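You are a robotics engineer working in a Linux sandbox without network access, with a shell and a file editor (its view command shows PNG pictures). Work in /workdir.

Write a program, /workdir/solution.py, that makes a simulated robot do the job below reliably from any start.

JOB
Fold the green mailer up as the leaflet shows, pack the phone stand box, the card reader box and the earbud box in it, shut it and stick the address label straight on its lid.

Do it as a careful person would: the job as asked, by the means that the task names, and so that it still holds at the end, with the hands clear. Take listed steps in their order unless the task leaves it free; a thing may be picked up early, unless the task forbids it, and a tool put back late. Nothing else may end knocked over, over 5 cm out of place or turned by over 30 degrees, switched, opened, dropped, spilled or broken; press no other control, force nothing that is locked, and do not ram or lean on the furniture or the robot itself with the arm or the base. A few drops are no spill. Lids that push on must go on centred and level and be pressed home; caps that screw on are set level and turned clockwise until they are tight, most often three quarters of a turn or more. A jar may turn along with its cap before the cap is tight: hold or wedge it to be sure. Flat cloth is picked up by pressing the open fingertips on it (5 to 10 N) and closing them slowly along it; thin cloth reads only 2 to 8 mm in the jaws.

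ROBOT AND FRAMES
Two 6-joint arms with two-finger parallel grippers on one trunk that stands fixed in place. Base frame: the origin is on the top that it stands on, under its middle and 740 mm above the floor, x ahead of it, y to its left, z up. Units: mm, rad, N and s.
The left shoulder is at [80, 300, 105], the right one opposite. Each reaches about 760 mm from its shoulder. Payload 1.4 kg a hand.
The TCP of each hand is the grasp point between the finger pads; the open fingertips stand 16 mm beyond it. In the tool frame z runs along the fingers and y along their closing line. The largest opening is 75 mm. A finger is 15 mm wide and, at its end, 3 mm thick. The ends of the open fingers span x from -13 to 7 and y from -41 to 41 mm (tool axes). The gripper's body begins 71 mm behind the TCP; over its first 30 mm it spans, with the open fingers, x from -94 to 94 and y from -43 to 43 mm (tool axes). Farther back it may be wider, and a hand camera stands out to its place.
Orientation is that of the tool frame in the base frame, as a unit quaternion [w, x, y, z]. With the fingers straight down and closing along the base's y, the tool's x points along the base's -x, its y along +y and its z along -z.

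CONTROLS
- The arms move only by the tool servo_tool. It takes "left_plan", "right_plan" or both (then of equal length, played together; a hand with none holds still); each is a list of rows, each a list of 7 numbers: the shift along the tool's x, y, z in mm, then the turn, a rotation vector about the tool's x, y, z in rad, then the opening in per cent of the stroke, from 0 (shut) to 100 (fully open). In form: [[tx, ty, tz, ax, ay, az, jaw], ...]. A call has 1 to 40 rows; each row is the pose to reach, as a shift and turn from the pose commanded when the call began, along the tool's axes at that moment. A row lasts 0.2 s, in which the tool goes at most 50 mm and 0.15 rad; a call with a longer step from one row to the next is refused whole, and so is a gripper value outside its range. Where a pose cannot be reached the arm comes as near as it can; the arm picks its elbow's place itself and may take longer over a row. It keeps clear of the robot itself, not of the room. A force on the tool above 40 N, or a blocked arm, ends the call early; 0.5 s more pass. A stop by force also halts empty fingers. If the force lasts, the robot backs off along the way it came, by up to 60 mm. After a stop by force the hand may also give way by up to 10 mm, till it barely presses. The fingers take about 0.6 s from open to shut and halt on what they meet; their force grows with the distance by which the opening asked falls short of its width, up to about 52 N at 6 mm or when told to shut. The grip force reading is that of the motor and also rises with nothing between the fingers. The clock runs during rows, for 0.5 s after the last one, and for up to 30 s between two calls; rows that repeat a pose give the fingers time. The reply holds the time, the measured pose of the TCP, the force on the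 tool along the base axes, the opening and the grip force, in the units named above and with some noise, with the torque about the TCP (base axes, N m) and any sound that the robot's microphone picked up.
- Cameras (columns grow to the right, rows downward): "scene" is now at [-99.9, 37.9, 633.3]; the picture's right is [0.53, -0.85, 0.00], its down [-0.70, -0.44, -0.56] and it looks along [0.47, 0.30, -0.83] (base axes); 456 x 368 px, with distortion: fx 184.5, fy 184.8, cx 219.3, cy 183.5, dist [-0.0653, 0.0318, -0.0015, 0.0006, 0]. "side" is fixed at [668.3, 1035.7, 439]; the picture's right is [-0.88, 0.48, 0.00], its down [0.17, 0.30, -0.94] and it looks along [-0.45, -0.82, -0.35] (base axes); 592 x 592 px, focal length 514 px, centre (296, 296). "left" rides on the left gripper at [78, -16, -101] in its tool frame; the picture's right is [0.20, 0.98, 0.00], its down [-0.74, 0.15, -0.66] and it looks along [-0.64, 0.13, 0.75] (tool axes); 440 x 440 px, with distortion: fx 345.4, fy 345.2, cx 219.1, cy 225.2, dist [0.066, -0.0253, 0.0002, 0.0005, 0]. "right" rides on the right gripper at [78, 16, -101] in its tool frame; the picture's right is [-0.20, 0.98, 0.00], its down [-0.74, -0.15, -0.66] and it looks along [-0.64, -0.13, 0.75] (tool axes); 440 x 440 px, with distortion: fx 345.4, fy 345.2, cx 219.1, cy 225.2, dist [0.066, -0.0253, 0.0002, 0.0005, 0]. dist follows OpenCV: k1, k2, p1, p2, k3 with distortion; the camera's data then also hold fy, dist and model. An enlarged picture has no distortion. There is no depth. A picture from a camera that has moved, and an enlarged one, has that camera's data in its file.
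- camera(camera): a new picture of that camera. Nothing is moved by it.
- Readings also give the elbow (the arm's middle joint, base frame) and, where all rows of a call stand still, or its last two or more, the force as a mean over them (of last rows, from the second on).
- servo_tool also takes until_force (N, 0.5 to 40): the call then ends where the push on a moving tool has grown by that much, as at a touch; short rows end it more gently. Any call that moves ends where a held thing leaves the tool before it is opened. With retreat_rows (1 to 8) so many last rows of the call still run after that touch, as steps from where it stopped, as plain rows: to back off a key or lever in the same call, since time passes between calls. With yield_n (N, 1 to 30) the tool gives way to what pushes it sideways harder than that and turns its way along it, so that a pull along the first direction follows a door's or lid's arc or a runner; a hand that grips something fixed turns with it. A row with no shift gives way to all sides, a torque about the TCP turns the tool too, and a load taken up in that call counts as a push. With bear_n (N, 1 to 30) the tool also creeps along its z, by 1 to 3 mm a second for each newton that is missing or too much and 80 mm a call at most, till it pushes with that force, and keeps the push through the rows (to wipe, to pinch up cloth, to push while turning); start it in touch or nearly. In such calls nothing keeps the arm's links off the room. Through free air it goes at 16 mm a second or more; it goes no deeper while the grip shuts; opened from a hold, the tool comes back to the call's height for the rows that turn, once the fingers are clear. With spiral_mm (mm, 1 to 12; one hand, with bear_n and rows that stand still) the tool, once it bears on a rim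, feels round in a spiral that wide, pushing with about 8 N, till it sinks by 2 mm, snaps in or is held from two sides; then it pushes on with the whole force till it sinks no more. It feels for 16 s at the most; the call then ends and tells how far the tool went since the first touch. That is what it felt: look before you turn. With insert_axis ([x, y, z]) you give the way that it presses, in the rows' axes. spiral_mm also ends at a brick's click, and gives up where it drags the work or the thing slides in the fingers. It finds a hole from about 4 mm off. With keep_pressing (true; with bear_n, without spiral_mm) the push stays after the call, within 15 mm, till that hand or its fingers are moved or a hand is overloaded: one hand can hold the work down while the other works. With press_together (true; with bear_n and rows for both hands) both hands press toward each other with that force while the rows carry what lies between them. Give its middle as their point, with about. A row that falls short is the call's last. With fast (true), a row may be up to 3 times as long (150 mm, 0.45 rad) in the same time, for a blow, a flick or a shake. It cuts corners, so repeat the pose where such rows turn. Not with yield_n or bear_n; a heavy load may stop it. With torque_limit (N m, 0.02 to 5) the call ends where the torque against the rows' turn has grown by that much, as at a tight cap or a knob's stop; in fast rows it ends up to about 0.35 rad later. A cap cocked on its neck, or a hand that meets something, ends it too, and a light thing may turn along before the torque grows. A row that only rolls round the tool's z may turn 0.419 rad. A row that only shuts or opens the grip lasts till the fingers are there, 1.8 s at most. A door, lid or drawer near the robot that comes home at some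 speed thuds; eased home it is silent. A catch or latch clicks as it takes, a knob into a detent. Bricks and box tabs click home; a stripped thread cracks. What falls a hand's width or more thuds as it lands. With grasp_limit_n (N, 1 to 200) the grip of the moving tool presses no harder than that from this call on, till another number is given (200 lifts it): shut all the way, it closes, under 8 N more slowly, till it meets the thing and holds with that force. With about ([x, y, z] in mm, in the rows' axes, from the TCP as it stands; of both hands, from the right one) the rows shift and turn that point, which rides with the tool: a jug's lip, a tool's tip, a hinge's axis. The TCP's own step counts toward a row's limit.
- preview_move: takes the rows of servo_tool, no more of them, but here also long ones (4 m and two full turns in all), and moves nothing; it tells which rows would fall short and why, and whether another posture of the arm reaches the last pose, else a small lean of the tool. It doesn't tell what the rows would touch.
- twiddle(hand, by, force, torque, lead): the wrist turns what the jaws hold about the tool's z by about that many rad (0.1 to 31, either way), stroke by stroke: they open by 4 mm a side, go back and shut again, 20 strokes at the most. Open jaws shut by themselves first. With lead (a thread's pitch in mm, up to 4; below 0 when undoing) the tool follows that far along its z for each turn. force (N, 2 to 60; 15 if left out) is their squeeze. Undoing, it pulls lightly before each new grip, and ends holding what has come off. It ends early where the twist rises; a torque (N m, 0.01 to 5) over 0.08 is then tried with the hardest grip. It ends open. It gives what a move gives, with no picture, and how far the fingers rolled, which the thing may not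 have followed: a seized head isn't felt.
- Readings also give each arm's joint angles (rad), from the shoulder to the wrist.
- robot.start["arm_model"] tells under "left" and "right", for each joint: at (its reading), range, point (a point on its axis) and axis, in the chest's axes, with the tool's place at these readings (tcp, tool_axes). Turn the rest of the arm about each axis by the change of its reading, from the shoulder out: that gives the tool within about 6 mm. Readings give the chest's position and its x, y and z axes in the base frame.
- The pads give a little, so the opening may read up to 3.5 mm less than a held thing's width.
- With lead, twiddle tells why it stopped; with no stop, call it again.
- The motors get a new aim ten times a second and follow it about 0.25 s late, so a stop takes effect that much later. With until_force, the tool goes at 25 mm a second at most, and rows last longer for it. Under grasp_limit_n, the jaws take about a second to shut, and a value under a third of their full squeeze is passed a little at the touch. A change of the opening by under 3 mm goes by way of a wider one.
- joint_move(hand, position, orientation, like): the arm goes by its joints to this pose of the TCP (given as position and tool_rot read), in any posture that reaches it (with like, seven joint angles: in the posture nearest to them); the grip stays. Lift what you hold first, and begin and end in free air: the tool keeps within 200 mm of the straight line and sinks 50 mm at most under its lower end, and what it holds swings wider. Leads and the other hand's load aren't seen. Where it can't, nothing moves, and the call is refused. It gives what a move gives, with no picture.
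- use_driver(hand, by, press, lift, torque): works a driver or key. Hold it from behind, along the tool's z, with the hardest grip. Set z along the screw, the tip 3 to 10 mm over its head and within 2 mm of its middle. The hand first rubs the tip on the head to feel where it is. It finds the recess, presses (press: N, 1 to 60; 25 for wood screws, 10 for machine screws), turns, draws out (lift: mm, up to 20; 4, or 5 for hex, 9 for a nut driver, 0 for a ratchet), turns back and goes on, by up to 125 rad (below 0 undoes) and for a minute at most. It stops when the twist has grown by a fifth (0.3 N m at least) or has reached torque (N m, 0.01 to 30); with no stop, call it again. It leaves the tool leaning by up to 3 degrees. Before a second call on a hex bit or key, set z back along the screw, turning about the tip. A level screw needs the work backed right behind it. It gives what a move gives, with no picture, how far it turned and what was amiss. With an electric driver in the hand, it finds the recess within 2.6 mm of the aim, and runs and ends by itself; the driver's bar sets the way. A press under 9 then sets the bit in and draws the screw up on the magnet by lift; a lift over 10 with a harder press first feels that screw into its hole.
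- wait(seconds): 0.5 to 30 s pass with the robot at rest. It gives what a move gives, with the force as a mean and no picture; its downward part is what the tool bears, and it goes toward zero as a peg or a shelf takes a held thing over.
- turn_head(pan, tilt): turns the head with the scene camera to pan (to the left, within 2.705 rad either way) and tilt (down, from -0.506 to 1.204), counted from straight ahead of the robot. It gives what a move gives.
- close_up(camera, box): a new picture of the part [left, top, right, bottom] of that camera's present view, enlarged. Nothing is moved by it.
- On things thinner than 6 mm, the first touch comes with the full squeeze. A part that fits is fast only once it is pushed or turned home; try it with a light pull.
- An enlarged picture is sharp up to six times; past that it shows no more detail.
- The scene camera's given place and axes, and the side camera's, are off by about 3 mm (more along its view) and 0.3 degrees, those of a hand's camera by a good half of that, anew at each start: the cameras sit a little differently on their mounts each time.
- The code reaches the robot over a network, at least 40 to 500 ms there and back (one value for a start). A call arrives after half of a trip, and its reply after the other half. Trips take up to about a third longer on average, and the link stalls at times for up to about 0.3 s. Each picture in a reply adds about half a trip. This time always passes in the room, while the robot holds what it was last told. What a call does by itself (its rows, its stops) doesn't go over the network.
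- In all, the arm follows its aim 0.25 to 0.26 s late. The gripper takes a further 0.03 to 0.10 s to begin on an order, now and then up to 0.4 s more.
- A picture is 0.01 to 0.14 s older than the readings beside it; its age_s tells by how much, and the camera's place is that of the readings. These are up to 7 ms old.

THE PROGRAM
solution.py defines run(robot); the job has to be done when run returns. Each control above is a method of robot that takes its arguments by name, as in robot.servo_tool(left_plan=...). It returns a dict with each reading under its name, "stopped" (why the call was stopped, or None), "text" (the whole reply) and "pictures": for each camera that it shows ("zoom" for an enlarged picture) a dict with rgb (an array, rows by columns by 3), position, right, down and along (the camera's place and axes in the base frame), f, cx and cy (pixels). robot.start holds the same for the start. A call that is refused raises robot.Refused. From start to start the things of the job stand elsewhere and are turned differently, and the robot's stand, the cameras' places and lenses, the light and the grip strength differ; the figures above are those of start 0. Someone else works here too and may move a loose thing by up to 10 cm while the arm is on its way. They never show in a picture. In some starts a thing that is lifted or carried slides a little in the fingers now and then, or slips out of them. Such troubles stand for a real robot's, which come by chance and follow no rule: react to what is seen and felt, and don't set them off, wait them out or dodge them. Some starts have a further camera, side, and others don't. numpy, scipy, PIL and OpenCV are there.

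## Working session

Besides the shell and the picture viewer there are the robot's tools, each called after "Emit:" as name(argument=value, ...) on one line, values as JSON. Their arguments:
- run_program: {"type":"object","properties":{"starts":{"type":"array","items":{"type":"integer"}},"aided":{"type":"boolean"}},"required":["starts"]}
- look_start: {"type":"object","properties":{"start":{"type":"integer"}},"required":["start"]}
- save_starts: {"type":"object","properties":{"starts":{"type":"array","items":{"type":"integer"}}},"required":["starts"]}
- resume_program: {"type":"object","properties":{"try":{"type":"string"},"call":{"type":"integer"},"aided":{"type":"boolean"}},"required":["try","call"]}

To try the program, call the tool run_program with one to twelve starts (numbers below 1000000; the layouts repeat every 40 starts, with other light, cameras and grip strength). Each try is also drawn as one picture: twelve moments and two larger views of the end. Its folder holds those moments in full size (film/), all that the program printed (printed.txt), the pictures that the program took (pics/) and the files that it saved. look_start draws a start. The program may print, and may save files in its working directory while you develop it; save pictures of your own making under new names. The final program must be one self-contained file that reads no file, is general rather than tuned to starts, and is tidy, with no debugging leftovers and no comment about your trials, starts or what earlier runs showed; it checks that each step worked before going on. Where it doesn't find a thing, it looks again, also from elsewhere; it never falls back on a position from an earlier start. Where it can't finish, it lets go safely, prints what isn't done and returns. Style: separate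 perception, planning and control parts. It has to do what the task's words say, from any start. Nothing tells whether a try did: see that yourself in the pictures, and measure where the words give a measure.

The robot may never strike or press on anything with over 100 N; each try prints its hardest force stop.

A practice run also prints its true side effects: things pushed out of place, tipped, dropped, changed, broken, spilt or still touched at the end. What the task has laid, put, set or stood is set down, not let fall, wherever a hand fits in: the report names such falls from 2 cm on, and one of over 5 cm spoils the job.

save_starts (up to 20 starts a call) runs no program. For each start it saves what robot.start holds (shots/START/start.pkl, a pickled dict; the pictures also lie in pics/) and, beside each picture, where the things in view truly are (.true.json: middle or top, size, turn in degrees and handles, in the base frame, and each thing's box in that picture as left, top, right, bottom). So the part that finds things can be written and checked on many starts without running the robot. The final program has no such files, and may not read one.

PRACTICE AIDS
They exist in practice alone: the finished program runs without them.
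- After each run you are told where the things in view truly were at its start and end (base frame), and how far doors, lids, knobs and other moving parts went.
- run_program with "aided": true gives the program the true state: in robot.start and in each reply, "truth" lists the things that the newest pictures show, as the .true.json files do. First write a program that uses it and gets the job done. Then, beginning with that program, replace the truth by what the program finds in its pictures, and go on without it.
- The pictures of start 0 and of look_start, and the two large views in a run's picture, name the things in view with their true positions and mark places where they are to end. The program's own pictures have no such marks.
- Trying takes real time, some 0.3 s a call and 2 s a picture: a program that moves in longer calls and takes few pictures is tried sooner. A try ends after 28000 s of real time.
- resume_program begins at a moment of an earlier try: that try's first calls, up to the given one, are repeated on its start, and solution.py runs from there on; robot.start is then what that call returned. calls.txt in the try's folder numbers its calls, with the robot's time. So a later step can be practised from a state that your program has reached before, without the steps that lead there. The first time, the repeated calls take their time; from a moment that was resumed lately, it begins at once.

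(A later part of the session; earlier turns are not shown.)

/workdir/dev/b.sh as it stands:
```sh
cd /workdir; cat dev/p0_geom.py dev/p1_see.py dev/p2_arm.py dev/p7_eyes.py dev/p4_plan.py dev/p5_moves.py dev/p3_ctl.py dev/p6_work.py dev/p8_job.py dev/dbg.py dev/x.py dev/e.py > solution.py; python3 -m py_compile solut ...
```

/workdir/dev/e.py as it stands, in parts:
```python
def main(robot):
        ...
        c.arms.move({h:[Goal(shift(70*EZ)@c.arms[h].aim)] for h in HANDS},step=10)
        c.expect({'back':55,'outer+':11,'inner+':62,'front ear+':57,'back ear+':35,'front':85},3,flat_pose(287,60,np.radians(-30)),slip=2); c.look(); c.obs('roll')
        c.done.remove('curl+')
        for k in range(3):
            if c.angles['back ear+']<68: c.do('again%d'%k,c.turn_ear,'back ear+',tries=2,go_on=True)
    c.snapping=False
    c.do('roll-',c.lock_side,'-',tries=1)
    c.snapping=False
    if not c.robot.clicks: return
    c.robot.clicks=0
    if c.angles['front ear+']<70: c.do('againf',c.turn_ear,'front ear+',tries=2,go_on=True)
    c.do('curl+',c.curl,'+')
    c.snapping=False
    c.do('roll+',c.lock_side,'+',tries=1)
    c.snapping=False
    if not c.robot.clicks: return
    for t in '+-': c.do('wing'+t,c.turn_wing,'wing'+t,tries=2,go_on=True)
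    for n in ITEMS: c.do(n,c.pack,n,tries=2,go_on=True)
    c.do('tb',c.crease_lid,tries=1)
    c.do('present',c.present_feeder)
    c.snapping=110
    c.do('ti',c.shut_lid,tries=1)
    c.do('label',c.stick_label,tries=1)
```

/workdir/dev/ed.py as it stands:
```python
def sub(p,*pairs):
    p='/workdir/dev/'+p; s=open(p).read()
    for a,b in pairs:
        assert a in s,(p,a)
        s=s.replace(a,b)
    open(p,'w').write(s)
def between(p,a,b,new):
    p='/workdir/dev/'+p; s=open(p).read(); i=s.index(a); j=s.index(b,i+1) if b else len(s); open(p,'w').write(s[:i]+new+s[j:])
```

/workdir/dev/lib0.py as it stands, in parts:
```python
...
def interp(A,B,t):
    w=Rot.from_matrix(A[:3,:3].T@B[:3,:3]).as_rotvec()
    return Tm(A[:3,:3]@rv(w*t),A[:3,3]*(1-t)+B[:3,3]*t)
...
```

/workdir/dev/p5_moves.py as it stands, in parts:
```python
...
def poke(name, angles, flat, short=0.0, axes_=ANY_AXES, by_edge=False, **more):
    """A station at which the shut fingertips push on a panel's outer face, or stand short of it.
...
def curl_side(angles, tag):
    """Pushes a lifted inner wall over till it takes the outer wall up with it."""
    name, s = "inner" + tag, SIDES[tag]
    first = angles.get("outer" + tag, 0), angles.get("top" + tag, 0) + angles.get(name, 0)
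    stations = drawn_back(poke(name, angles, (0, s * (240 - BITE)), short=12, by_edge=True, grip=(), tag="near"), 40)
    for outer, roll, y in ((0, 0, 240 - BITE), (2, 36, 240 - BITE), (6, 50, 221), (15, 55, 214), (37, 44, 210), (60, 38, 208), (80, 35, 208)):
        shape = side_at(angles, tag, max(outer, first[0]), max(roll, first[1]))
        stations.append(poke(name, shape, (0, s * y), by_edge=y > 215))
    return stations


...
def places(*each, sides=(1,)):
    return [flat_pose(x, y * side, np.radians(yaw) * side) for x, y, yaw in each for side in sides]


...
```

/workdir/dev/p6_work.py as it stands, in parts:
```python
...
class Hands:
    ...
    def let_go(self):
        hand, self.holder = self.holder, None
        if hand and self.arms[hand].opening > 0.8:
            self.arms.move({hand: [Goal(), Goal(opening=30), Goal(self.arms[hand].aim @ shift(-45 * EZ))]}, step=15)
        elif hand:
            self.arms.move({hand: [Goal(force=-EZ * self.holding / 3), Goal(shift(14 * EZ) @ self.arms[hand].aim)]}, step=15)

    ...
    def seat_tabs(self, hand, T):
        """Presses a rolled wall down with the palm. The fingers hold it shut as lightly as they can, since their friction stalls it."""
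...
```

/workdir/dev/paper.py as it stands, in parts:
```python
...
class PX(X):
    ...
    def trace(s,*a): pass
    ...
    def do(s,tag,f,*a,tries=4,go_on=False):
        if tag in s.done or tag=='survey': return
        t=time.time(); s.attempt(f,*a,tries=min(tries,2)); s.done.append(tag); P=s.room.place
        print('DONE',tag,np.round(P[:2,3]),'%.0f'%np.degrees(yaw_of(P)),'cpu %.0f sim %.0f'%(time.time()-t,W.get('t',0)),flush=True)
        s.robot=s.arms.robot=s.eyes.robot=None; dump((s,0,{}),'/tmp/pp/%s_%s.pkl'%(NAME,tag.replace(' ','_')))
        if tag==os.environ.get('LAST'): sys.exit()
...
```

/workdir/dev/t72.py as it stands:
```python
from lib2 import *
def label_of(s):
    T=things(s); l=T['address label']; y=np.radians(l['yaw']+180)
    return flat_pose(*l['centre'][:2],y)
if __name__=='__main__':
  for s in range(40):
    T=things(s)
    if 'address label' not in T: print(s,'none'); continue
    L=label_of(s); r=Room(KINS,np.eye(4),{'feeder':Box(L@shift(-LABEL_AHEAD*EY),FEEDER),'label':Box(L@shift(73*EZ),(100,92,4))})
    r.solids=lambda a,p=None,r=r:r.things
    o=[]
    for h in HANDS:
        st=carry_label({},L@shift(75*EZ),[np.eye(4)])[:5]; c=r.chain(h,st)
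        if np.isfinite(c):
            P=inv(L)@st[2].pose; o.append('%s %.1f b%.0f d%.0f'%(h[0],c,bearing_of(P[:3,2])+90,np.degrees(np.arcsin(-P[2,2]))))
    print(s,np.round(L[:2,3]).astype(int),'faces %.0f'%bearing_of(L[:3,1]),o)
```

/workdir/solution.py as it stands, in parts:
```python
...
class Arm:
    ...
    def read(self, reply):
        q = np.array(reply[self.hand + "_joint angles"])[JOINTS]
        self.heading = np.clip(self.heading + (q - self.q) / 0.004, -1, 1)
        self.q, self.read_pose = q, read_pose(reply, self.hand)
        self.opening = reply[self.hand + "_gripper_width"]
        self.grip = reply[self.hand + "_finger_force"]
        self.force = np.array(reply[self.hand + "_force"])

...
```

```bash
cd /workdir; sed -n '300,671p' dev/p5_moves.py
```

```text
HOLD_AXES = all_axes((90, 77, 64, 51, 40))[::2]


def drag(room, angles, name, by):
    """Draws a box over the table by a shift, with the shut fingertips on its top."""
    box, back = room.things[name], inv(room.place)
    poses = touching(HOLD_AXES, apply(back @ box.pose, box.size[2] * EZ), -EZ)
    first = Station(moved(poses, 25 * EZ), 0.0, angles, touch=(name,), bias=3 * (1 + poses[:, 2, 2]), tag="above")
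    ways = np.linspace((0, 0, 0), by, 2 + int(np.linalg.norm(by) / 50))
    return [first] + [first.like(moved(poses, back[:3, :3] @ way), things={name: Box(shift(way) @ box.pose, box.size)}) for way in (*ways, by + 25 * EZ)]


def shove(room, angles, side, path):
    """Pushes the feeder through some places, with both open fingertips on one of its four sides."""
    tilt, dip, flip = grid(np.radians((-30, -15, 0, 15, 30)), (20, 35, 50, 62, 74, 85), (0, 180))
    turned = np.array([rot(EX * a) for a in tilt]) @ tool_axes(0, dip, flip)
    poses, stations = touching(turned, np.array([-FEEDER[side % 2] / 2, 0, 30]), EX, FULL), []
    for place, short in ((path[0], 20), *((place, 0) for place in path), (path[-1], 20)):
        T = inv(room.place) @ place @ flat_pose(0, 0, side * np.pi / 2)
        stations.append(Station(T @ moved(poses, -short * EX), FULL, angles, touch=("feeder",), push=None if short else T[:3, 0],
                                bias=3 * tilt ** 2 + (dip / 60) ** 2, keep=bool(stations)))
        stations[-1].things = feeder_solids(place)
    return stations


def shove_path(place, side, distance, drift, turn):
    """The places that the feeder passes when pushed on a side: it may drift sideways, and turn by so many rad a mm."""
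    count, face = 1 + int(distance / 35), rot(EZ * side * np.pi / 2)
    step = pose(rot(EZ * turn * distance / count), face @ rot(EZ * turn * distance / count / 2) @ [1, drift, 0] * distance / count)
    return [place @ np.linalg.matrix_power(step, i) for i in range(count + 1)]


def hold_down(room, places, during, under="floor"):
    """Presses a panel down with the shut fingers at one of some places, the first being liked best, during another hand's stations."""
    places = [xy for xy in places if room.inland(apply(room.place, (*xy, 0))) > 8]
    if not places:
        return None
    height = face("lid", during[-1].angles, (-190, 0))[0][2] if under == "lid" else CARD + room.filled
    poses = np.vstack([touching(HOLD_AXES, np.array([x, y, height]), -EZ) for x, y in places])
    bias = 3 * (1 + poses[:, 2, 2]) + np.repeat(np.arange(len(places)), len(HOLD_AXES)) * 0.5
    picked = sorted({0, *np.linspace(len(during) // 2, len(during) - 1, 4).astype(int)})
    stations = []
    for each in (during[i] for i in picked[::-1]):
        T = panel_poses(np.eye(4), each.angles)["back" if under == "back" else "floor"]
        stations.append(Station(T @ poses, 0.0, each.angles, touch=(under, "outer+", "outer-", "table"),
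                                bias=0.0 if stations else bias, keep=bool(stations), tag="down", press=PRESS))
        stations[-1].place = each.place
    return stations + [stations[-1].like(moved(poses, 14 * EZ), tag="near")]


def hold_ear(angles, name, during):
    """Takes a back ear from above and presses it on the floor, so that the back wall is upright during another hand's stations."""
    s, (lean, flip) = SIDES[name[-1]], grid(np.radians(np.arange(-10, 81, 10)), (1, -1))
    grips = poses_at(np.array([rot(-s * EZ * a) @ axes(EX, y=EZ * f) for a, f in zip(lean, flip)]), np.array([-98, s * 136, CARD / 2]), (1, 0, TIP))
    upright = {"back": 91, name: np.clip(angles[name], 75, 100)}

    def at(shape, opening=CARD, out=0, **more):
        poses = panel_poses(np.eye(4), shape)[name] @ moved(grips, -out * grips[:, :3, 2])
        return Station(poses, opening, shape, touch=("back",), grip=(name,), keep=True, **more)

    stations = [at({**each.angles, **upright}, tag="down", press=20) for each in during[::-4]]
    stations[0].keep, stations[0].bias = False, (lean - 0.5) ** 2
    return stations + [at(angles, tag="grip"), at(angles, 30, tag="astride"), at(angles, 30, 45, tag="near")]


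def places(*each, sides=(1,)):
    return [flat_pose(x, y * side, np.radians(yaw) * side) for x, y, yaw in each for side in sides]


# Places for the mailer at which the arms' joints allow a move; some come with their mirror images.
BOTH = (1, -1)
FLAT_PLACES = places((355, 20, -20), (345, 35, -25), (320, 20, -20), (355, 80, -20), sides=BOTH) + places((310, 0, 0))
BACK_PLACES = places((365, -80, -20), (345, -110, -25), (335, -60, -80), (320, -80, -90), (365, -90, 0), sides=BOTH)
EAR_PLACES = places((310, 0, 0), (335, 0, 0)) + places((320, 20, -20), sides=BOTH)
SIDE_PLACES = {tag: places((310, 0, 170), (300, -30, 180), (340, 0, 160), (300, -30, -160), (335, 20, 140), (300, 70, 152), sides=[-s]) for tag, s in SIDES.items()}
WING_PLACES = {tag: places((300, 0, 0), (300, 70, 0), (290, 90, 180), (280, -95, 150), (290, 60, -30), sides=[-s]) for tag, s in SIDES.items()}
PACK_PLACES = places((280, 0, -140), (290, 50, -100), (300, 90, -50), sides=BOTH)
LID_PLACES = places((290, -90, -150), (325, -80, -130), (345, 80, -30), (290, -110, 0), sides=BOTH)
WORK_PLACES = [FLAT_PLACES[0], EAR_PLACES[0], SIDE_PLACES["+"][0], SIDE_PLACES["-"][0]]
ANY_PLACES = places(*itertools.product((250, 300, 350), (-100, -35, 35, 100), range(0, 360, 30)))


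class Plan:
    """Which hand works along which stations, and where the other holds the mailer."""

    def __init__(self, cost, hand, stations, holder=None):
        self.cost, self.hand, self.stations, self.holder = cost, hand, stations, holder


def other(hand):
    return HANDS[1 - HANDS.index(hand)]


def side_of(room, hand):
    """On which side of the mailer a hand works when the arms do not cross."""
    return np.sign(room.kins[hand].side * room.place[1, 1])


def plan_move(room, variants, holds=None):
    """The best of some variants of a move, each a list of stations, with either hand; None if there is none.

    holds(stations) gives the stations of the hand that keeps the mailer still meanwhile."""
    found = []
    for hand in HANDS:
        for stations in variants(side_of(room, hand)):
            cost = room.chain(hand, stations)
            if np.isfinite(cost):
                found.append(Plan(cost, hand, stations))
    best = None
    for plan in sorted(found, key=lambda p: p.cost)[:5]:
        if best is not None and plan.cost > best.cost - 0.5:
            break
        if holds is not None:
            plan.holder = holds(plan.stations, side_of(room, plan.hand))
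            plan.cost += 0.5 * room.chain(other(plan.hand), plan.holder, [room.sweep(plan.hand, plan.stations)]) if plan.holder else np.inf
        if plan.cost < (np.inf if best is None else best.cost):
            best = plan
    return best


def work_side(stations):
    """On which side of the mailer's middle line a move ends."""
    return 1 if apply(stations[-1].pose, (0, 0, TIP))[1] > 0 else -1


def plan_pinch(room, angles, name):
    for most in (55, 46, 38, 30):
        plan = plan_move(room, lambda side: [pinch(name, angles, along, most) for along in FLAPS[name][1]])
        if plan:
            return plan
    return None


def plan_fold_back(room, angles):
    """The lid sweeps over the floor, so the other hand holds the flat side wall next to the push."""
    def holds(stations, side):
        return hold_down(room, [(x, -side * y) for y in (120, 140, 160) for x in (10, 30, -15)], stations)
    return plan_move(room, lambda side: [fold_back(angles, -side * along, reach) for along in (78, 45) for reach in (115, 146)], holds)


def plan_bend_front(room, angles):
    for most in (153, 149, 145):
        plan = plan_move(room, lambda side: [bend_front(angles, room.place, most)])
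        if plan:
            return plan
    return None


def plan_crease_back(room, angles):
    def holds(stations, side):
        s = -work_side(stations)
        return hold_down(room, [(x, y * s) for x in (-82, -90) for y in (50, 80)], [each for each in stations if each.tag in ("grip", "up")], "back")

    if min(room.card_clearance(room.place, {**angles, "back": a}) for a in (4, 10, 20, 35, 55)) < 2:
        return None
    for most in (104, 96, 88):
        plan = plan_move(room, lambda side: [crease_back(angles, room.place, most)], holds)
        if plan:
            return plan
    return None


def plan_ear(room, angles, name):
    s = SIDES[name[-1]]
    return plan_move(room, lambda side: [fold_ear(angles, name)],
                     lambda stations, side: hold_down(room, [(0, 0), (0, -30 * s), (20, -30 * s), (0, -60 * s), (20, -60 * s)], stations))


def plan_side(room, angles, tag, variants):
    """The other hand holds the floor, or the far side wall while that lies flat."""
    s = SIDES[tag]
    far = angles.get("outer" + opposite(tag), 0)
    places = [(x, -y * s) for y in (20, 45, 70) for x in (0, 25)] + [(x, -125 * s) for x in (0, 25) if far < 10]
    return plan_move(room, variants, lambda stations, side: hold_down(room, places, stations))


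def plan_curl(room, angles, tag):
    return plan_side(room, angles, tag, lambda side: [curl_side(angles, tag)])


def plan_roll(room, angles, tag):
    """A back wall that leans out keeps its ear too high for the roll, so the other hand stands it up."""
    def variants(side):
        return [roll_side({**angles, "back": 90}, tag)]

    if angles["back"] < 85 and angles["inner" + opposite(tag)] + angles["top" + opposite(tag)] < 150:
        return plan_move(room, variants, lambda stations, side: hold_ear(angles, "back ear" + opposite(tag), stations))
    return plan_side(room, angles, tag, variants)


def plan_wing(room, angles, name, goal=160.0):
    s = SIDES[name[-1]]
    return plan_move(room, lambda side: [fold_wing(angles, name, goal)],
                     lambda stations, side: hold_down(room, [(x, -y * s) for y in (20, 50) for x in (20, 0, 35)], stations))


def plan_bend_tuck(room, angles):
    """The other hand holds the mailer down by the pile in it."""
    return plan_move(room, lambda side: [bend_tuck(angles, s, 106) for s in (1, -1)],
                     lambda stations, side: hold_down(room, [PILE[:2, 3]], stations, "pile"))


def plan_tuck_in(room, angles):
    return plan_move(room, lambda side: [tuck_in(angles, finger) for finger in (1, -1)])


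SHUT = {"back": 90, "lid": 90, "tuck": 90, "wing+": 92, "wing-": 92}
LABEL_SPOT = (-1.0, 17.0)  # where the leaflet has the label's middle


def label_source(room):
    """Where the label lies, in the mailer's frame."""
    return inv(room.place) @ room.things["label"].pose @ shift(2 * EZ)


def plan_label(room, angles):
    """Plans to take the label to the shut lid. The other hand holds it down while the first comes free."""
    angles = {**angles, **SHUT}
    targets = [flat_pose(*LABEL_SPOT, yaw, face("lid", angles, (-190, 0))[0][2]) for yaw in (-np.pi / 2, np.pi / 2)]

    def holds(stations, side):
        off = np.sign(apply(stations[-4].pose, (0, 0, TIP))[:2] - LABEL_SPOT)
        return hold_down(room, [LABEL_SPOT - off * xy for xy in ((0, 0), (0, 33), (30, 0), (30, 33))], stations[-4:], "lid")
    return plan_move(room, lambda side: [carry_label(angles, label_source(room), targets)], holds)


def plan_finish(room, angles):
    """Plans to shut the lid, if it can then be labelled where it is."""
    return plan_label(room, angles) and plan_tuck_in(room, angles)


def apart(a, b):
    """How far the mailer's parts go between two places, roughly."""
    return np.hypot(*(a - b)[:2, 3]) + 150 * abs(wrap(yaw_of(a) - yaw_of(b)))


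def mailer_path(room, angles, goal):
    """Places, close together, by which the mailer gets to a goal with its front wall in reach all the way; or None."""
    least, held = min(room.card_clearance(room.place, angles) - 0.5, 2), slide_by_wall(angles, [goal])[3]

    def passable(place):
        held.place = place
        return room.card_clearance(place, angles) >= least and any(np.isfinite(room.rate(hand, held, slice(None))[0]).any() for hand in HANDS)

    def leg(a, b):
        path = [blend(a, b, t) for t in np.linspace(0, 1, 2 + int(apart(a, b) / 35))[1:]]
        return path if all(map(passable, path)) else None

    def options(a):
        ends = [goal] + [shift((x, y, 0)) @ a @ flat_pose(0, 0, yaw) for x, y, yaw in itertools.product((-45, 0, 45), (-45, 0, 45), (-0.35, 0, 0.35))]
        return [(10 + apart(a, b), b, lambda b=b: leg(a, b)) for b in ends]

    legs = best_first(room.place, options, lambda place: apart(place, goal) - 0.01, 500) if passable(goal) else None
    return legs and [place for each in legs for place in each]


def plan_slide(room, angles, path):
    """Plans to move the mailer as far along a path as one grip allows."""
    for count in sorted({int(np.ceil(share * len(path))) for share in (1, 0.8, 0.62, 0.45, 0.3, 0.15)}, reverse=True):
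        plan = plan_move(room, lambda side: [slide_by_wall(angles, path[:count])])
        if plan:
            return plan
    return None


def plan_transfer(room, angles, name, targets, rise=40 * EZ):
    """Plans to put a box down at one of some poses in the base frame."""
    box, back = room.things[name], inv(room.place)

    def variants(side):
        stations = transfer(angles, box.size, back @ box.pose, [back @ T for T in targets], rise)
        stations[3].swing = np.inf
        return [stations]
    return plan_move(room.without(name), variants)


def can_grip(room, angles, name):
    box = room.things[name]
    return bool(plan_move(room.without(name), lambda side: [transfer(angles, box.size, inv(room.place) @ box.pose, [np.eye(4)], EZ)[:3]]))


def plan_pack(room, angles, name):
    return plan_transfer(room, angles, name, [room.place @ PILE @ flat_pose(0, 0, yaw, room.filled) for yaw in (0, np.pi)], 12 * EX + (78 - room.filled) * EZ)


def lookouts(room, angles, hand, mount, aims, distances, rng, balls=(), count=400):
    """True joint angles, well clear of everything, at which a hand's camera looks down at one of some points."""
    turned = ANY_AXES[rng.integers(len(ANY_AXES), size=5 * count)]
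    sight = unit(mount[:3, :3] @ [0, -0.25, 1])
    turned = turned[(turned @ sight)[:, 2] < -0.6][:count]
    spots = mount[:3, 3] + rng.uniform(*distances, (len(turned), 1)) * sight
    T = poses_at(turned, np.asarray(aims)[rng.integers(len(aims), size=len(turned))], spots)
    kin = room.kins[hand]
    q = kin.solve(T)[0]
    q = q[(kin.slack(T) > 0.1) & (np.abs(q[:, 4] - np.pi / 2) < 1.1) & (T[:, 2, 3] > 110)]
    if not len(q):
        return q
    centres = arm_balls(kin, q, FULL)
    return q[np.minimum(clearance(centres, room.solids(angles)), robot_clearance(kin, centres, balls)) >= FAR - 1]


def blank_points(place, angles):
    return np.vstack([apply(T, np.c_[PANELS[name].outline, np.zeros(len(PANELS[name].outline))]) for name, T in panel_poses(place, angles).items()])


def distance_to_blank(xy, places):
    """How far some points lie from the flat blank at the nearest of some places."""
    points = np.c_[xy, np.zeros(len(xy))]
    return np.min([((apply(inv(place), points)[:, :2] @ FAN) - extents).max(1) for place in places for extents in CardShape.extents.values()], 0)


def parking(room, ground, name, places):
    """Poses on bare table where a box is out of the way of a blank at some places."""
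    box, xy = room.things[name], np.column_stack(grid(np.arange(75, 700, 25), np.arange(-750, 751, 25)))
    away = distance_to_blank(xy, places) - box.radius
    free = np.min([np.linalg.norm(xy - thing.middle[:2], axis=1) - thing.radius for thing in room.things.values() if thing is not box], 0, initial=1e3)
    cost = np.linalg.norm(xy - box.middle[:2], axis=1) / 400 + 4 * np.exp(-away / 35) + unhandiness(room, xy)
    cost[(ground.room_at(xy) < box.radius + 5) | (free < box.radius + 25) | (away < 20)] = np.inf
    return [flat_pose(*xy[i], yaw) for i in np.argsort(cost)[:30:3] if np.isfinite(cost[i]) for yaw in np.arange(4) * np.pi / 4]


def unhandiness(room, xy):
    """How badly some points lie for the hands."""
    reach = np.min([np.abs(np.linalg.norm(xy - kin.base[:2], axis=1) - 300) for kin in room.kins.values()], 0)
    return (reach / 130) ** 4 + 4 * np.exp((100 - np.linalg.norm(xy, axis=1)) / 40)


def plan_drag(room, angles, name):
    """Plans to draw a box that cannot be gripped towards a handier place."""
    box, (length, bearing) = room.things[name], grid((50, 90, 130), np.radians(np.arange(0, 360, 20)))
    ways = length[:, None] * np.c_[np.cos(bearing), np.sin(bearing), 0 * bearing]
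    cost, rest = np.log(0.3 + unhandiness(room, (box.middle + ways)[:, :2])) + length / 400, room.without(name)
    least = min(rest.standing_room(angles, box) - 1, 8)
    for way in ways[np.argsort(cost)[:25]]:
        if all(rest.standing_room(angles, Box(shift(way * t) @ box.pose, box.size)) > least for t in (0.2, 0.4, 0.6, 0.8, 1)):
            plan = plan_move(room, lambda side: [drag(room, angles, name, way)])
            if plan:
                return plan
    return None


def plan_shove(room, angles, remaining):
    """Plans the first of the pushes that take the feeder to a place of which nothing remains to be gone."""
    start, rest = room.things["feeder"].pose, room.without("feeder", "label")
    least = min(rest.standing_room(angles, room.things["feeder"]) - 1, 8)

    def push(side, path):
        if all(rest.standing_room(angles, Box(place, FEEDER)) > least for place in path[::-1]):
            return plan_move(room, lambda _: [shove(room, angles, side, path)])
        return None

    def options(place):
        for side, distance, drift, turn in itertools.product(range(4), (25, 55, 110, 180, 260), (0, -0.3, 0.3), (0, -0.003, 0.003)):
            path = shove_path(place, side, distance, drift, turn)
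            if not (drift and turn):
                yield 100 + distance * (1 + abs(drift) + 100 * abs(turn)), path[-1], lambda side=side, path=path: push(side, path)

    plans = best_first(start, options, remaining, 250)
    return plans[0] if plans else None


def feeder_berths(room, ground, places):
    """Points on the table where the feeder is out of the way of the blank at some places."""
    xy = np.column_stack(grid(np.arange(100, 600, 25), np.arange(-750, 751, 25)))
    return xy[(distance_to_blank(xy, places) > 150) & (ground.room_at(xy) > 50) & (unhandiness(room, xy) < 0.6)]


def can_peel(room, place):
    """Whether a hand can take the label from the feeder at a place."""
    room = room.at(flat_pose(2000, 0, 0))
    room.things = {**room.things, **feeder_solids(place)}
    return bool(plan_move(room, lambda side: [carry_label({}, label_source(room), [np.eye(4)])[:5]]))
```

```bash
cd /workdir/dev; cat > e1.py <<'E'
from ed import *
sub('p5_moves.py',('''    """Pushes a lifted inner wall over till it takes the outer wall up with it."""''','''    """Pushes a lifted inner wall over till it takes the outer wall up with it; nearer its crease if that has gone soft."""'''),
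('''        stations.append(poke(name, shape, (0, s * y), by_edge=y > 215))
''','''        y -= np.interp(first[1], (30, 55), (0, 22)) * (y < 215)
        stations.append(poke(name, shape, (0, s * y), by_edge=y > 215))
'''),
('places((310, 0, 170), (300, -30, 180), (340, 0, 160),','places((310, 0, 170), (300, -30, 180), (340, 0, 160),'))
sub('e.py',("c.do('curl+',c.curl,'+')","c.do('curl+',c.curl,'+',tries=2,go_on=True)"),("c.do('roll+',c.lock_side,'+',tries=1)","c.do('roll+',c.lock_side,'+',tries=2)"),("c.do('tb',c.crease_lid,tries=1)","c.do('tb',c.crease_lid,tries=2,go_on=True)"),("c.do('ti',c.shut_lid,tries=1)","c.do('ti',c.shut_lid,tries=1,go_on=True)"))
E
python3 e1.py; cp e.py e_full.py; cd ..; sh dev/b.sh; python3 -c "import ast;ast.parse(open('solution.py').read())"; cd dev; cat paper.py; ls ../runs/083_start25/ck*; V=1 LAST=label timeout 300 python3 paper.py ../runs/083_start25/ck_againf_*.pkl 2>&1 | cut -c1-170 | tail -30
```

```text
"""paper run: planning only. usage: paper.py start|ckfile [firsttag]"""
from lib2 import *
from t72 import label_of
exec(open('/workdir/dev/e.py').read())
W={'w':2.0}
def send(s,rows,**o):
    for h,e in rows.items():
        a=s.arm[h]; a.q_aim,a.give,a.jaw=e[-1]; a.q=a.q_aim.copy(); a.opening=a.jaw if a.jaw>0.5 else W['w']*W.get(h,0)
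    W['t']=W.get('t',0)+0.2*len(e)+1
Arms.send=send; Arms.wait=lambda s,t:W.__setitem__('t',W.get('t',0)+t); Arms.settle=lambda *a,**k:None
class PE(Eyes):
    def track(s,*a,**k): return True
    fit=find_box=sees_top=track
    hand_view=head_view=whole_view=turn_head=lambda s,*a:None
    doubt=lambda s,n:0
def wrapw(name,w):
    f=getattr(Hands,name)
    def g(s,plan,*a):
        W['w']=w(s,*a); W[plan.hand]=1; W[other(plan.hand)]=0
        return f(s,plan,*a)
    setattr(Hands,name,g)
_th=Hands.take_hold
def th(s,h,*a): W['w']=2.0; W[h]=1; W[other(h)]=0; return _th(s,h,*a)
Hands.take_hold=th
wrapw('transfer',lambda s,n:ITEMS[n].size[1]); wrapw('pinch',lambda s,*a:50); wrapw('take_label',lambda s:0); wrapw('roll',lambda s,t:9); wrapw('fold',lambda s,*a:0); wrapw('drag',lambda s,*a:0)
class PX(X):
    def press(s,h,T,f,spot=None): s.step(h,[Goal(T)]); return T
    def trace(s,*a): pass
    def look(s,*a,**k): s.refresh()
    def look_round(s): s.refresh()
    def locate(s,*a): s.refresh()
    def confirm(s,h,least): s.expect({n:max(a+6,s.angles[n]) for n,a in least.items() if 'inner' not in n or a<100})
    def snap(s,*a,**k): pass
    tell=snap
    def slide(s,plan): X.slide(s,plan); P=s.room.place; print('    slid',plan.hand,np.round(P[:2,3]),'%.0f'%np.degrees(yaw_of(P)))
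    def fetch(s,n,p):
        a=s.eyes.belief[n]; r=X.fetch(s,n,p); print('    fetch',n[:5],np.round(a[:2]),r,np.round(s.eyes.belief[n][:2])); return r
    def do(s,tag,f,*a,tries=4,go_on=False):
        if tag in s.done or tag=='survey': return
        t=time.time(); s.attempt(f,*a,tries=min(tries,2)); s.done.append(tag); P=s.room.place
        print('DONE',tag,np.round(P[:2,3]),'%.0f'%np.degrees(yaw_of(P)),'cpu %.0f sim %.0f'%(time.time()-t,W.get('t',0)),flush=True)
        s.robot=s.arms.robot=s.eyes.robot=None; dump((s,0,{}),'/tmp/pp/%s_%s.pkl'%(NAME,tag.replace(' ','_')))
        if tag==os.environ.get('LAST'): sys.exit()
    @staticmethod
    def get(robot,v=0): return robot
def from_ck(f):
    c=undump(f)[0]; adapt(c); fix(c); c.__class__=PX; c.eyes.__class__=PE; c.verbose=int(os.environ.get('V',0)); c.refresh(); return c
if __name__=='__main__':
    os.makedirs('/tmp/pp',exist_ok=True); os.chdir('/tmp/pp'); f=sys.argv[1]; NAME=f.split('/')[-2][-7:] if 'runs' in f else f.split('/')[-1].split('_')[0]
    main(from_ck(f))
../runs/083_start25/ck_again0_1029.3.pkl
../runs/083_start25/ck_againf_1186.7.pkl
../runs/083_start25/ck_roll-_1134.0.pkl
Traceback (most recent call last):
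  File "/workdir/dev/paper.py", line 50, in <module>
    main(from_ck(f))
         ~~~~~~~^^^
  File "/workdir/dev/paper.py", line 47, in from_ck
    c=undump(f)[0]; adapt(c); fix(c); c.__class__=PX; c.eyes.__class__=PE; c.verbose=int(os.environ.get('V',0)); c.refresh(); return c
      ~~~~~~^^^
  File "dbg", line 35, in undump
    o=[(bdr(s.poses[which[ok]][i]),list(W)[M[:,i].argmin()],round(float(M[:,i].min()),1)) for i in best]
                     ^^^^^^^^^^^^
FileNotFoundError: [Errno 2] No such file or directory: '../runs/083_start25/ck_againf_1186.7.pkl'
```

```bash
cd /workdir/dev; cat > e1.py <<'E'
from ed import *
sub('e.py',("    if not c.robot.clicks: return\n    c.robot.clicks=0\n",""),("    if not c.robot.clicks: return\n",""))
sub('paper.py',("    def trace(s,*a): pass\n","    def trace(s,*a): pass\n    def seat_tabs(s,*a): s.let_go(); return True\n"))
E
python3 e1.py; cp e.py e_full.py; cd ..; sh dev/b.sh; cd dev; V=1 LAST=label timeout 500 python3 paper.py /workdir/runs/083_start25/ck_againf_*.pkl 2>&1 | cut -c1-170 | tail -40
```

```text
   REGAIN left [170.97   2.32]
DONE wing- [306. -28.] -162 cpu 1 sim 198
PLAN left 0.4 b-153 d72 -> b90 d72 
   REGAIN right [440.51   0.73]
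   REGAIN left [628.9    2.48]
DONE phone stand box [306. -28.] -162 cpu 1 sim 240
   REGAIN left [279.99   1.12]
   REGAIN right [162.16   0.91]
    fetch card  [ 277. -323.] True [ 400. -325.]
PLAN right 0.1 b-90 d78 -> b-90 d78 
   REGAIN left [473.3    1.34]
   REGAIN right [145.84   1.92]
    slid right [280.   0.] 140
PLAN right 0.2 b-140 d72 -> b-90 d72 
   REGAIN right [188.21   0.62]
DONE card reader box [280.   0.] 140 cpu 11 sim 344
PLAN right 0.2 b-90 d78 -> b-90 d78 
   REGAIN right [242.95   1.08]
    slid right [280.   0.] -140
PLAN left 0.3 b-174 d63 -> b90 d63 
   REGAIN right [384.11   0.54]
   REGAIN left [705.35   2.49]
DONE earbud box [280.   0.] -140 cpu 3 sim 411
PLAN left 0.5 b90 d66 -> b90 d66 
   REGAIN left [116.15   0.85]
    slid left [290. -90.] -150
PLAN left 0.6 b90 d20 -> b106 d12 hold [ 7. -1.]b-135 d51
   REGAIN left [434.06   1.4 ]
   REGAIN right [88.22  1.77]
   REGAIN left [193.28   1.01]
DONE tb [290. -90.] -150 cpu 1 sim 463
DONE present [290. -90.] -150 cpu 0 sim 463
PLAN left 0.3 b78 d49 -> b95 d50 
   REGAIN right [583.87   1.04]
   REGAIN left [220.05   0.82]
DONE ti [290. -90.] -150 cpu 3 sim 520
PLAN left 0.7 b-75 d26 -> b115 d17 hold [-2. 50.]b-131 d64
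   REGAIN left [607.8    2.81]
   REGAIN right [71.3   0.76]
DONE label [290. -90.] -150 cpu 1 sim 580
```

```bash
cd /workdir; sed -i 's/^Arms.send=send;/Arm.regain=lambda s:False; Arms.send=send;/' dev/paper.py
```

```text
(no output)
```

Emit:
resume_program(try="058_start25", call=501, aided=true)

```text
start 25: the program ran to its end; ended at 1516 s after 272 calls; force stops 0; side effects: none; picture: runs/084_start25/film.png
truly, at the start (base frame, mm): green mailer middle [312.0, 292.0, 2.0], turned 55.0 degrees; phone stand box middle [265.0, -29.0, 9.0], turned -42.0 degrees; green mailer inside top [309.0, 295.0, 3.0], turned 55.0 degrees; card reader box middle [85.0, 73.0, 9.0], turned 162.0 degrees; earbud box middle [311.0, -148.0, 10.0], turned -135.0 degrees; address label middle [118.0, 618.0, 75.0], turned 120.0 degrees; green mailer front wall middle [389.0, 239.0, 2.0], turned to 0.0 degrees (shut 90.0, open 0.0); green mailer right front ear middle [461.0, 344.0, 2.0], turned to -0.0 degrees (shut 90.0, open 0.0); green mailer right outer wall middle [390.0, 404.0, 2.0], turned to 0.0 degrees (shut 90.0, open 0.0); green mailer right wall top middle [411.0, 433.0, 2.0], turned to 0.0 degrees (shut 90.0, open 0.0); green mailer right inner wall middle [431.0, 462.0, 2.0], turned to 0.0 degrees (shut 90.0, open 0.0); green mailer back wall middle [235.0, 346.0, 2.0], turned to -0.0 degrees (shut 90.0, open 0.0); green mailer right back ear middle [309.0, 450.0, 2.0], turned to 0.0 degrees (shut 90.0, open 0.0); green mailer left front ear middle [316.0, 135.0, 2.0], turned to -0.0 degrees (shut 90.0, open 0.0); green mailer left outer wall middle [235.0, 181.0, 2.0], turned to 0.0 degrees (shut 90.0, open 0.0); green mailer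 left wall top middle [214.0, 151.0, 2.0], turned to 0.0 degrees (shut 90.0, open 0.0)
truly, at the end (base frame, mm): green mailer middle [279.0, -37.0, 2.0], turned -79.0 degrees; phone stand box middle [273.0, 644.0, 9.0], turned 44.0 degrees; green mailer inside top [283.0, -36.0, 3.0], turned -79.0 degrees; card reader box middle [277.0, -325.0, 9.0], turned 179.0 degrees; earbud box middle [369.0, 717.0, 10.0], turned -45.0 degrees; address label middle [118.0, 618.0, 75.0], turned 120.0 degrees; green mailer right back ear middle [335.0, -132.0, 35.0], turned to 81.4 degrees (shut 90.0, open 0.0); green mailer right lid wing middle [371.0, -137.0, 127.0], turned to 0.3 degrees (shut 90.0, open 0.0); green mailer front wall middle [219.0, -49.0, 34.0], turned to 91.1 degrees (shut 90.0, open 0.0); green mailer left wall top middle [259.0, 61.0, 67.0], turned to 80.2 degrees (shut 90.0, open 0.0); green mailer right front ear middle [266.0, -150.0, 32.0], turned to 71.3 degrees (shut 90.0, open 0.0); green mailer left front ear middle [226.0, 55.0, 32.0], turned to 89.6 degrees (shut 90.0, open 0.0); green mailer left inner wall middle [260.0, 58.0, 36.0], turned to 99.0 degrees (shut 90.0, open 0.0); green mailer right inner wall middle [314.0, -211.0, 39.0], turned to 79.0 degrees (shut 90.0, open 0.0); green mailer right outer wall middle [306.0, -170.0, 4.0], turned to 4.1 degrees (shut 90.0, open 0.0); green mailer left outer wall middle [258.0, 64.0, 34.0], turned to 89.7 degrees (shut 90.0, open 0.0)
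truly, parts that move: green mailer front wall turns from 90 (shut) to 0 (open) degrees: 0 at the start, 0 to 91.2 on the way, 91.1 at the end; green mailer right front ear turns from 90 (shut) to 0 (open) degrees: -0 at the start, -0 to 137.9 on the way, 71.3 at the end; green mailer right outer wall turns from 90 (shut) to 0 (open) degrees: 0 at the start, 0 to 76 on the way, 4.1 at the end; green mailer right wall top turns from 90 (shut) to 0 (open) degrees: 0 at the start, 0 to 10.3 on the way, 2.3 at the end; green mailer right inner wall turns from 90 (shut) to 0 (open) degrees: 0 at the start, 0 to 141.9 on the way, 79 at the end; green mailer back wall turns from 90 (shut) to 0 (open) degrees: -0 at the start, -0 to 88.7 on the way, 86.1 at the end; green mailer right back ear turns from 90 (shut) to 0 (open) degrees: 0 at the start, 0 to 137.4 on the way, 81.4 at the end; green mailer left front ear turns from 90 (shut) to 0 (open) degrees: -0 at the start, -0 to 90.1 on the way, 89.6 at the end
Trouble('the tabs did not click')
```

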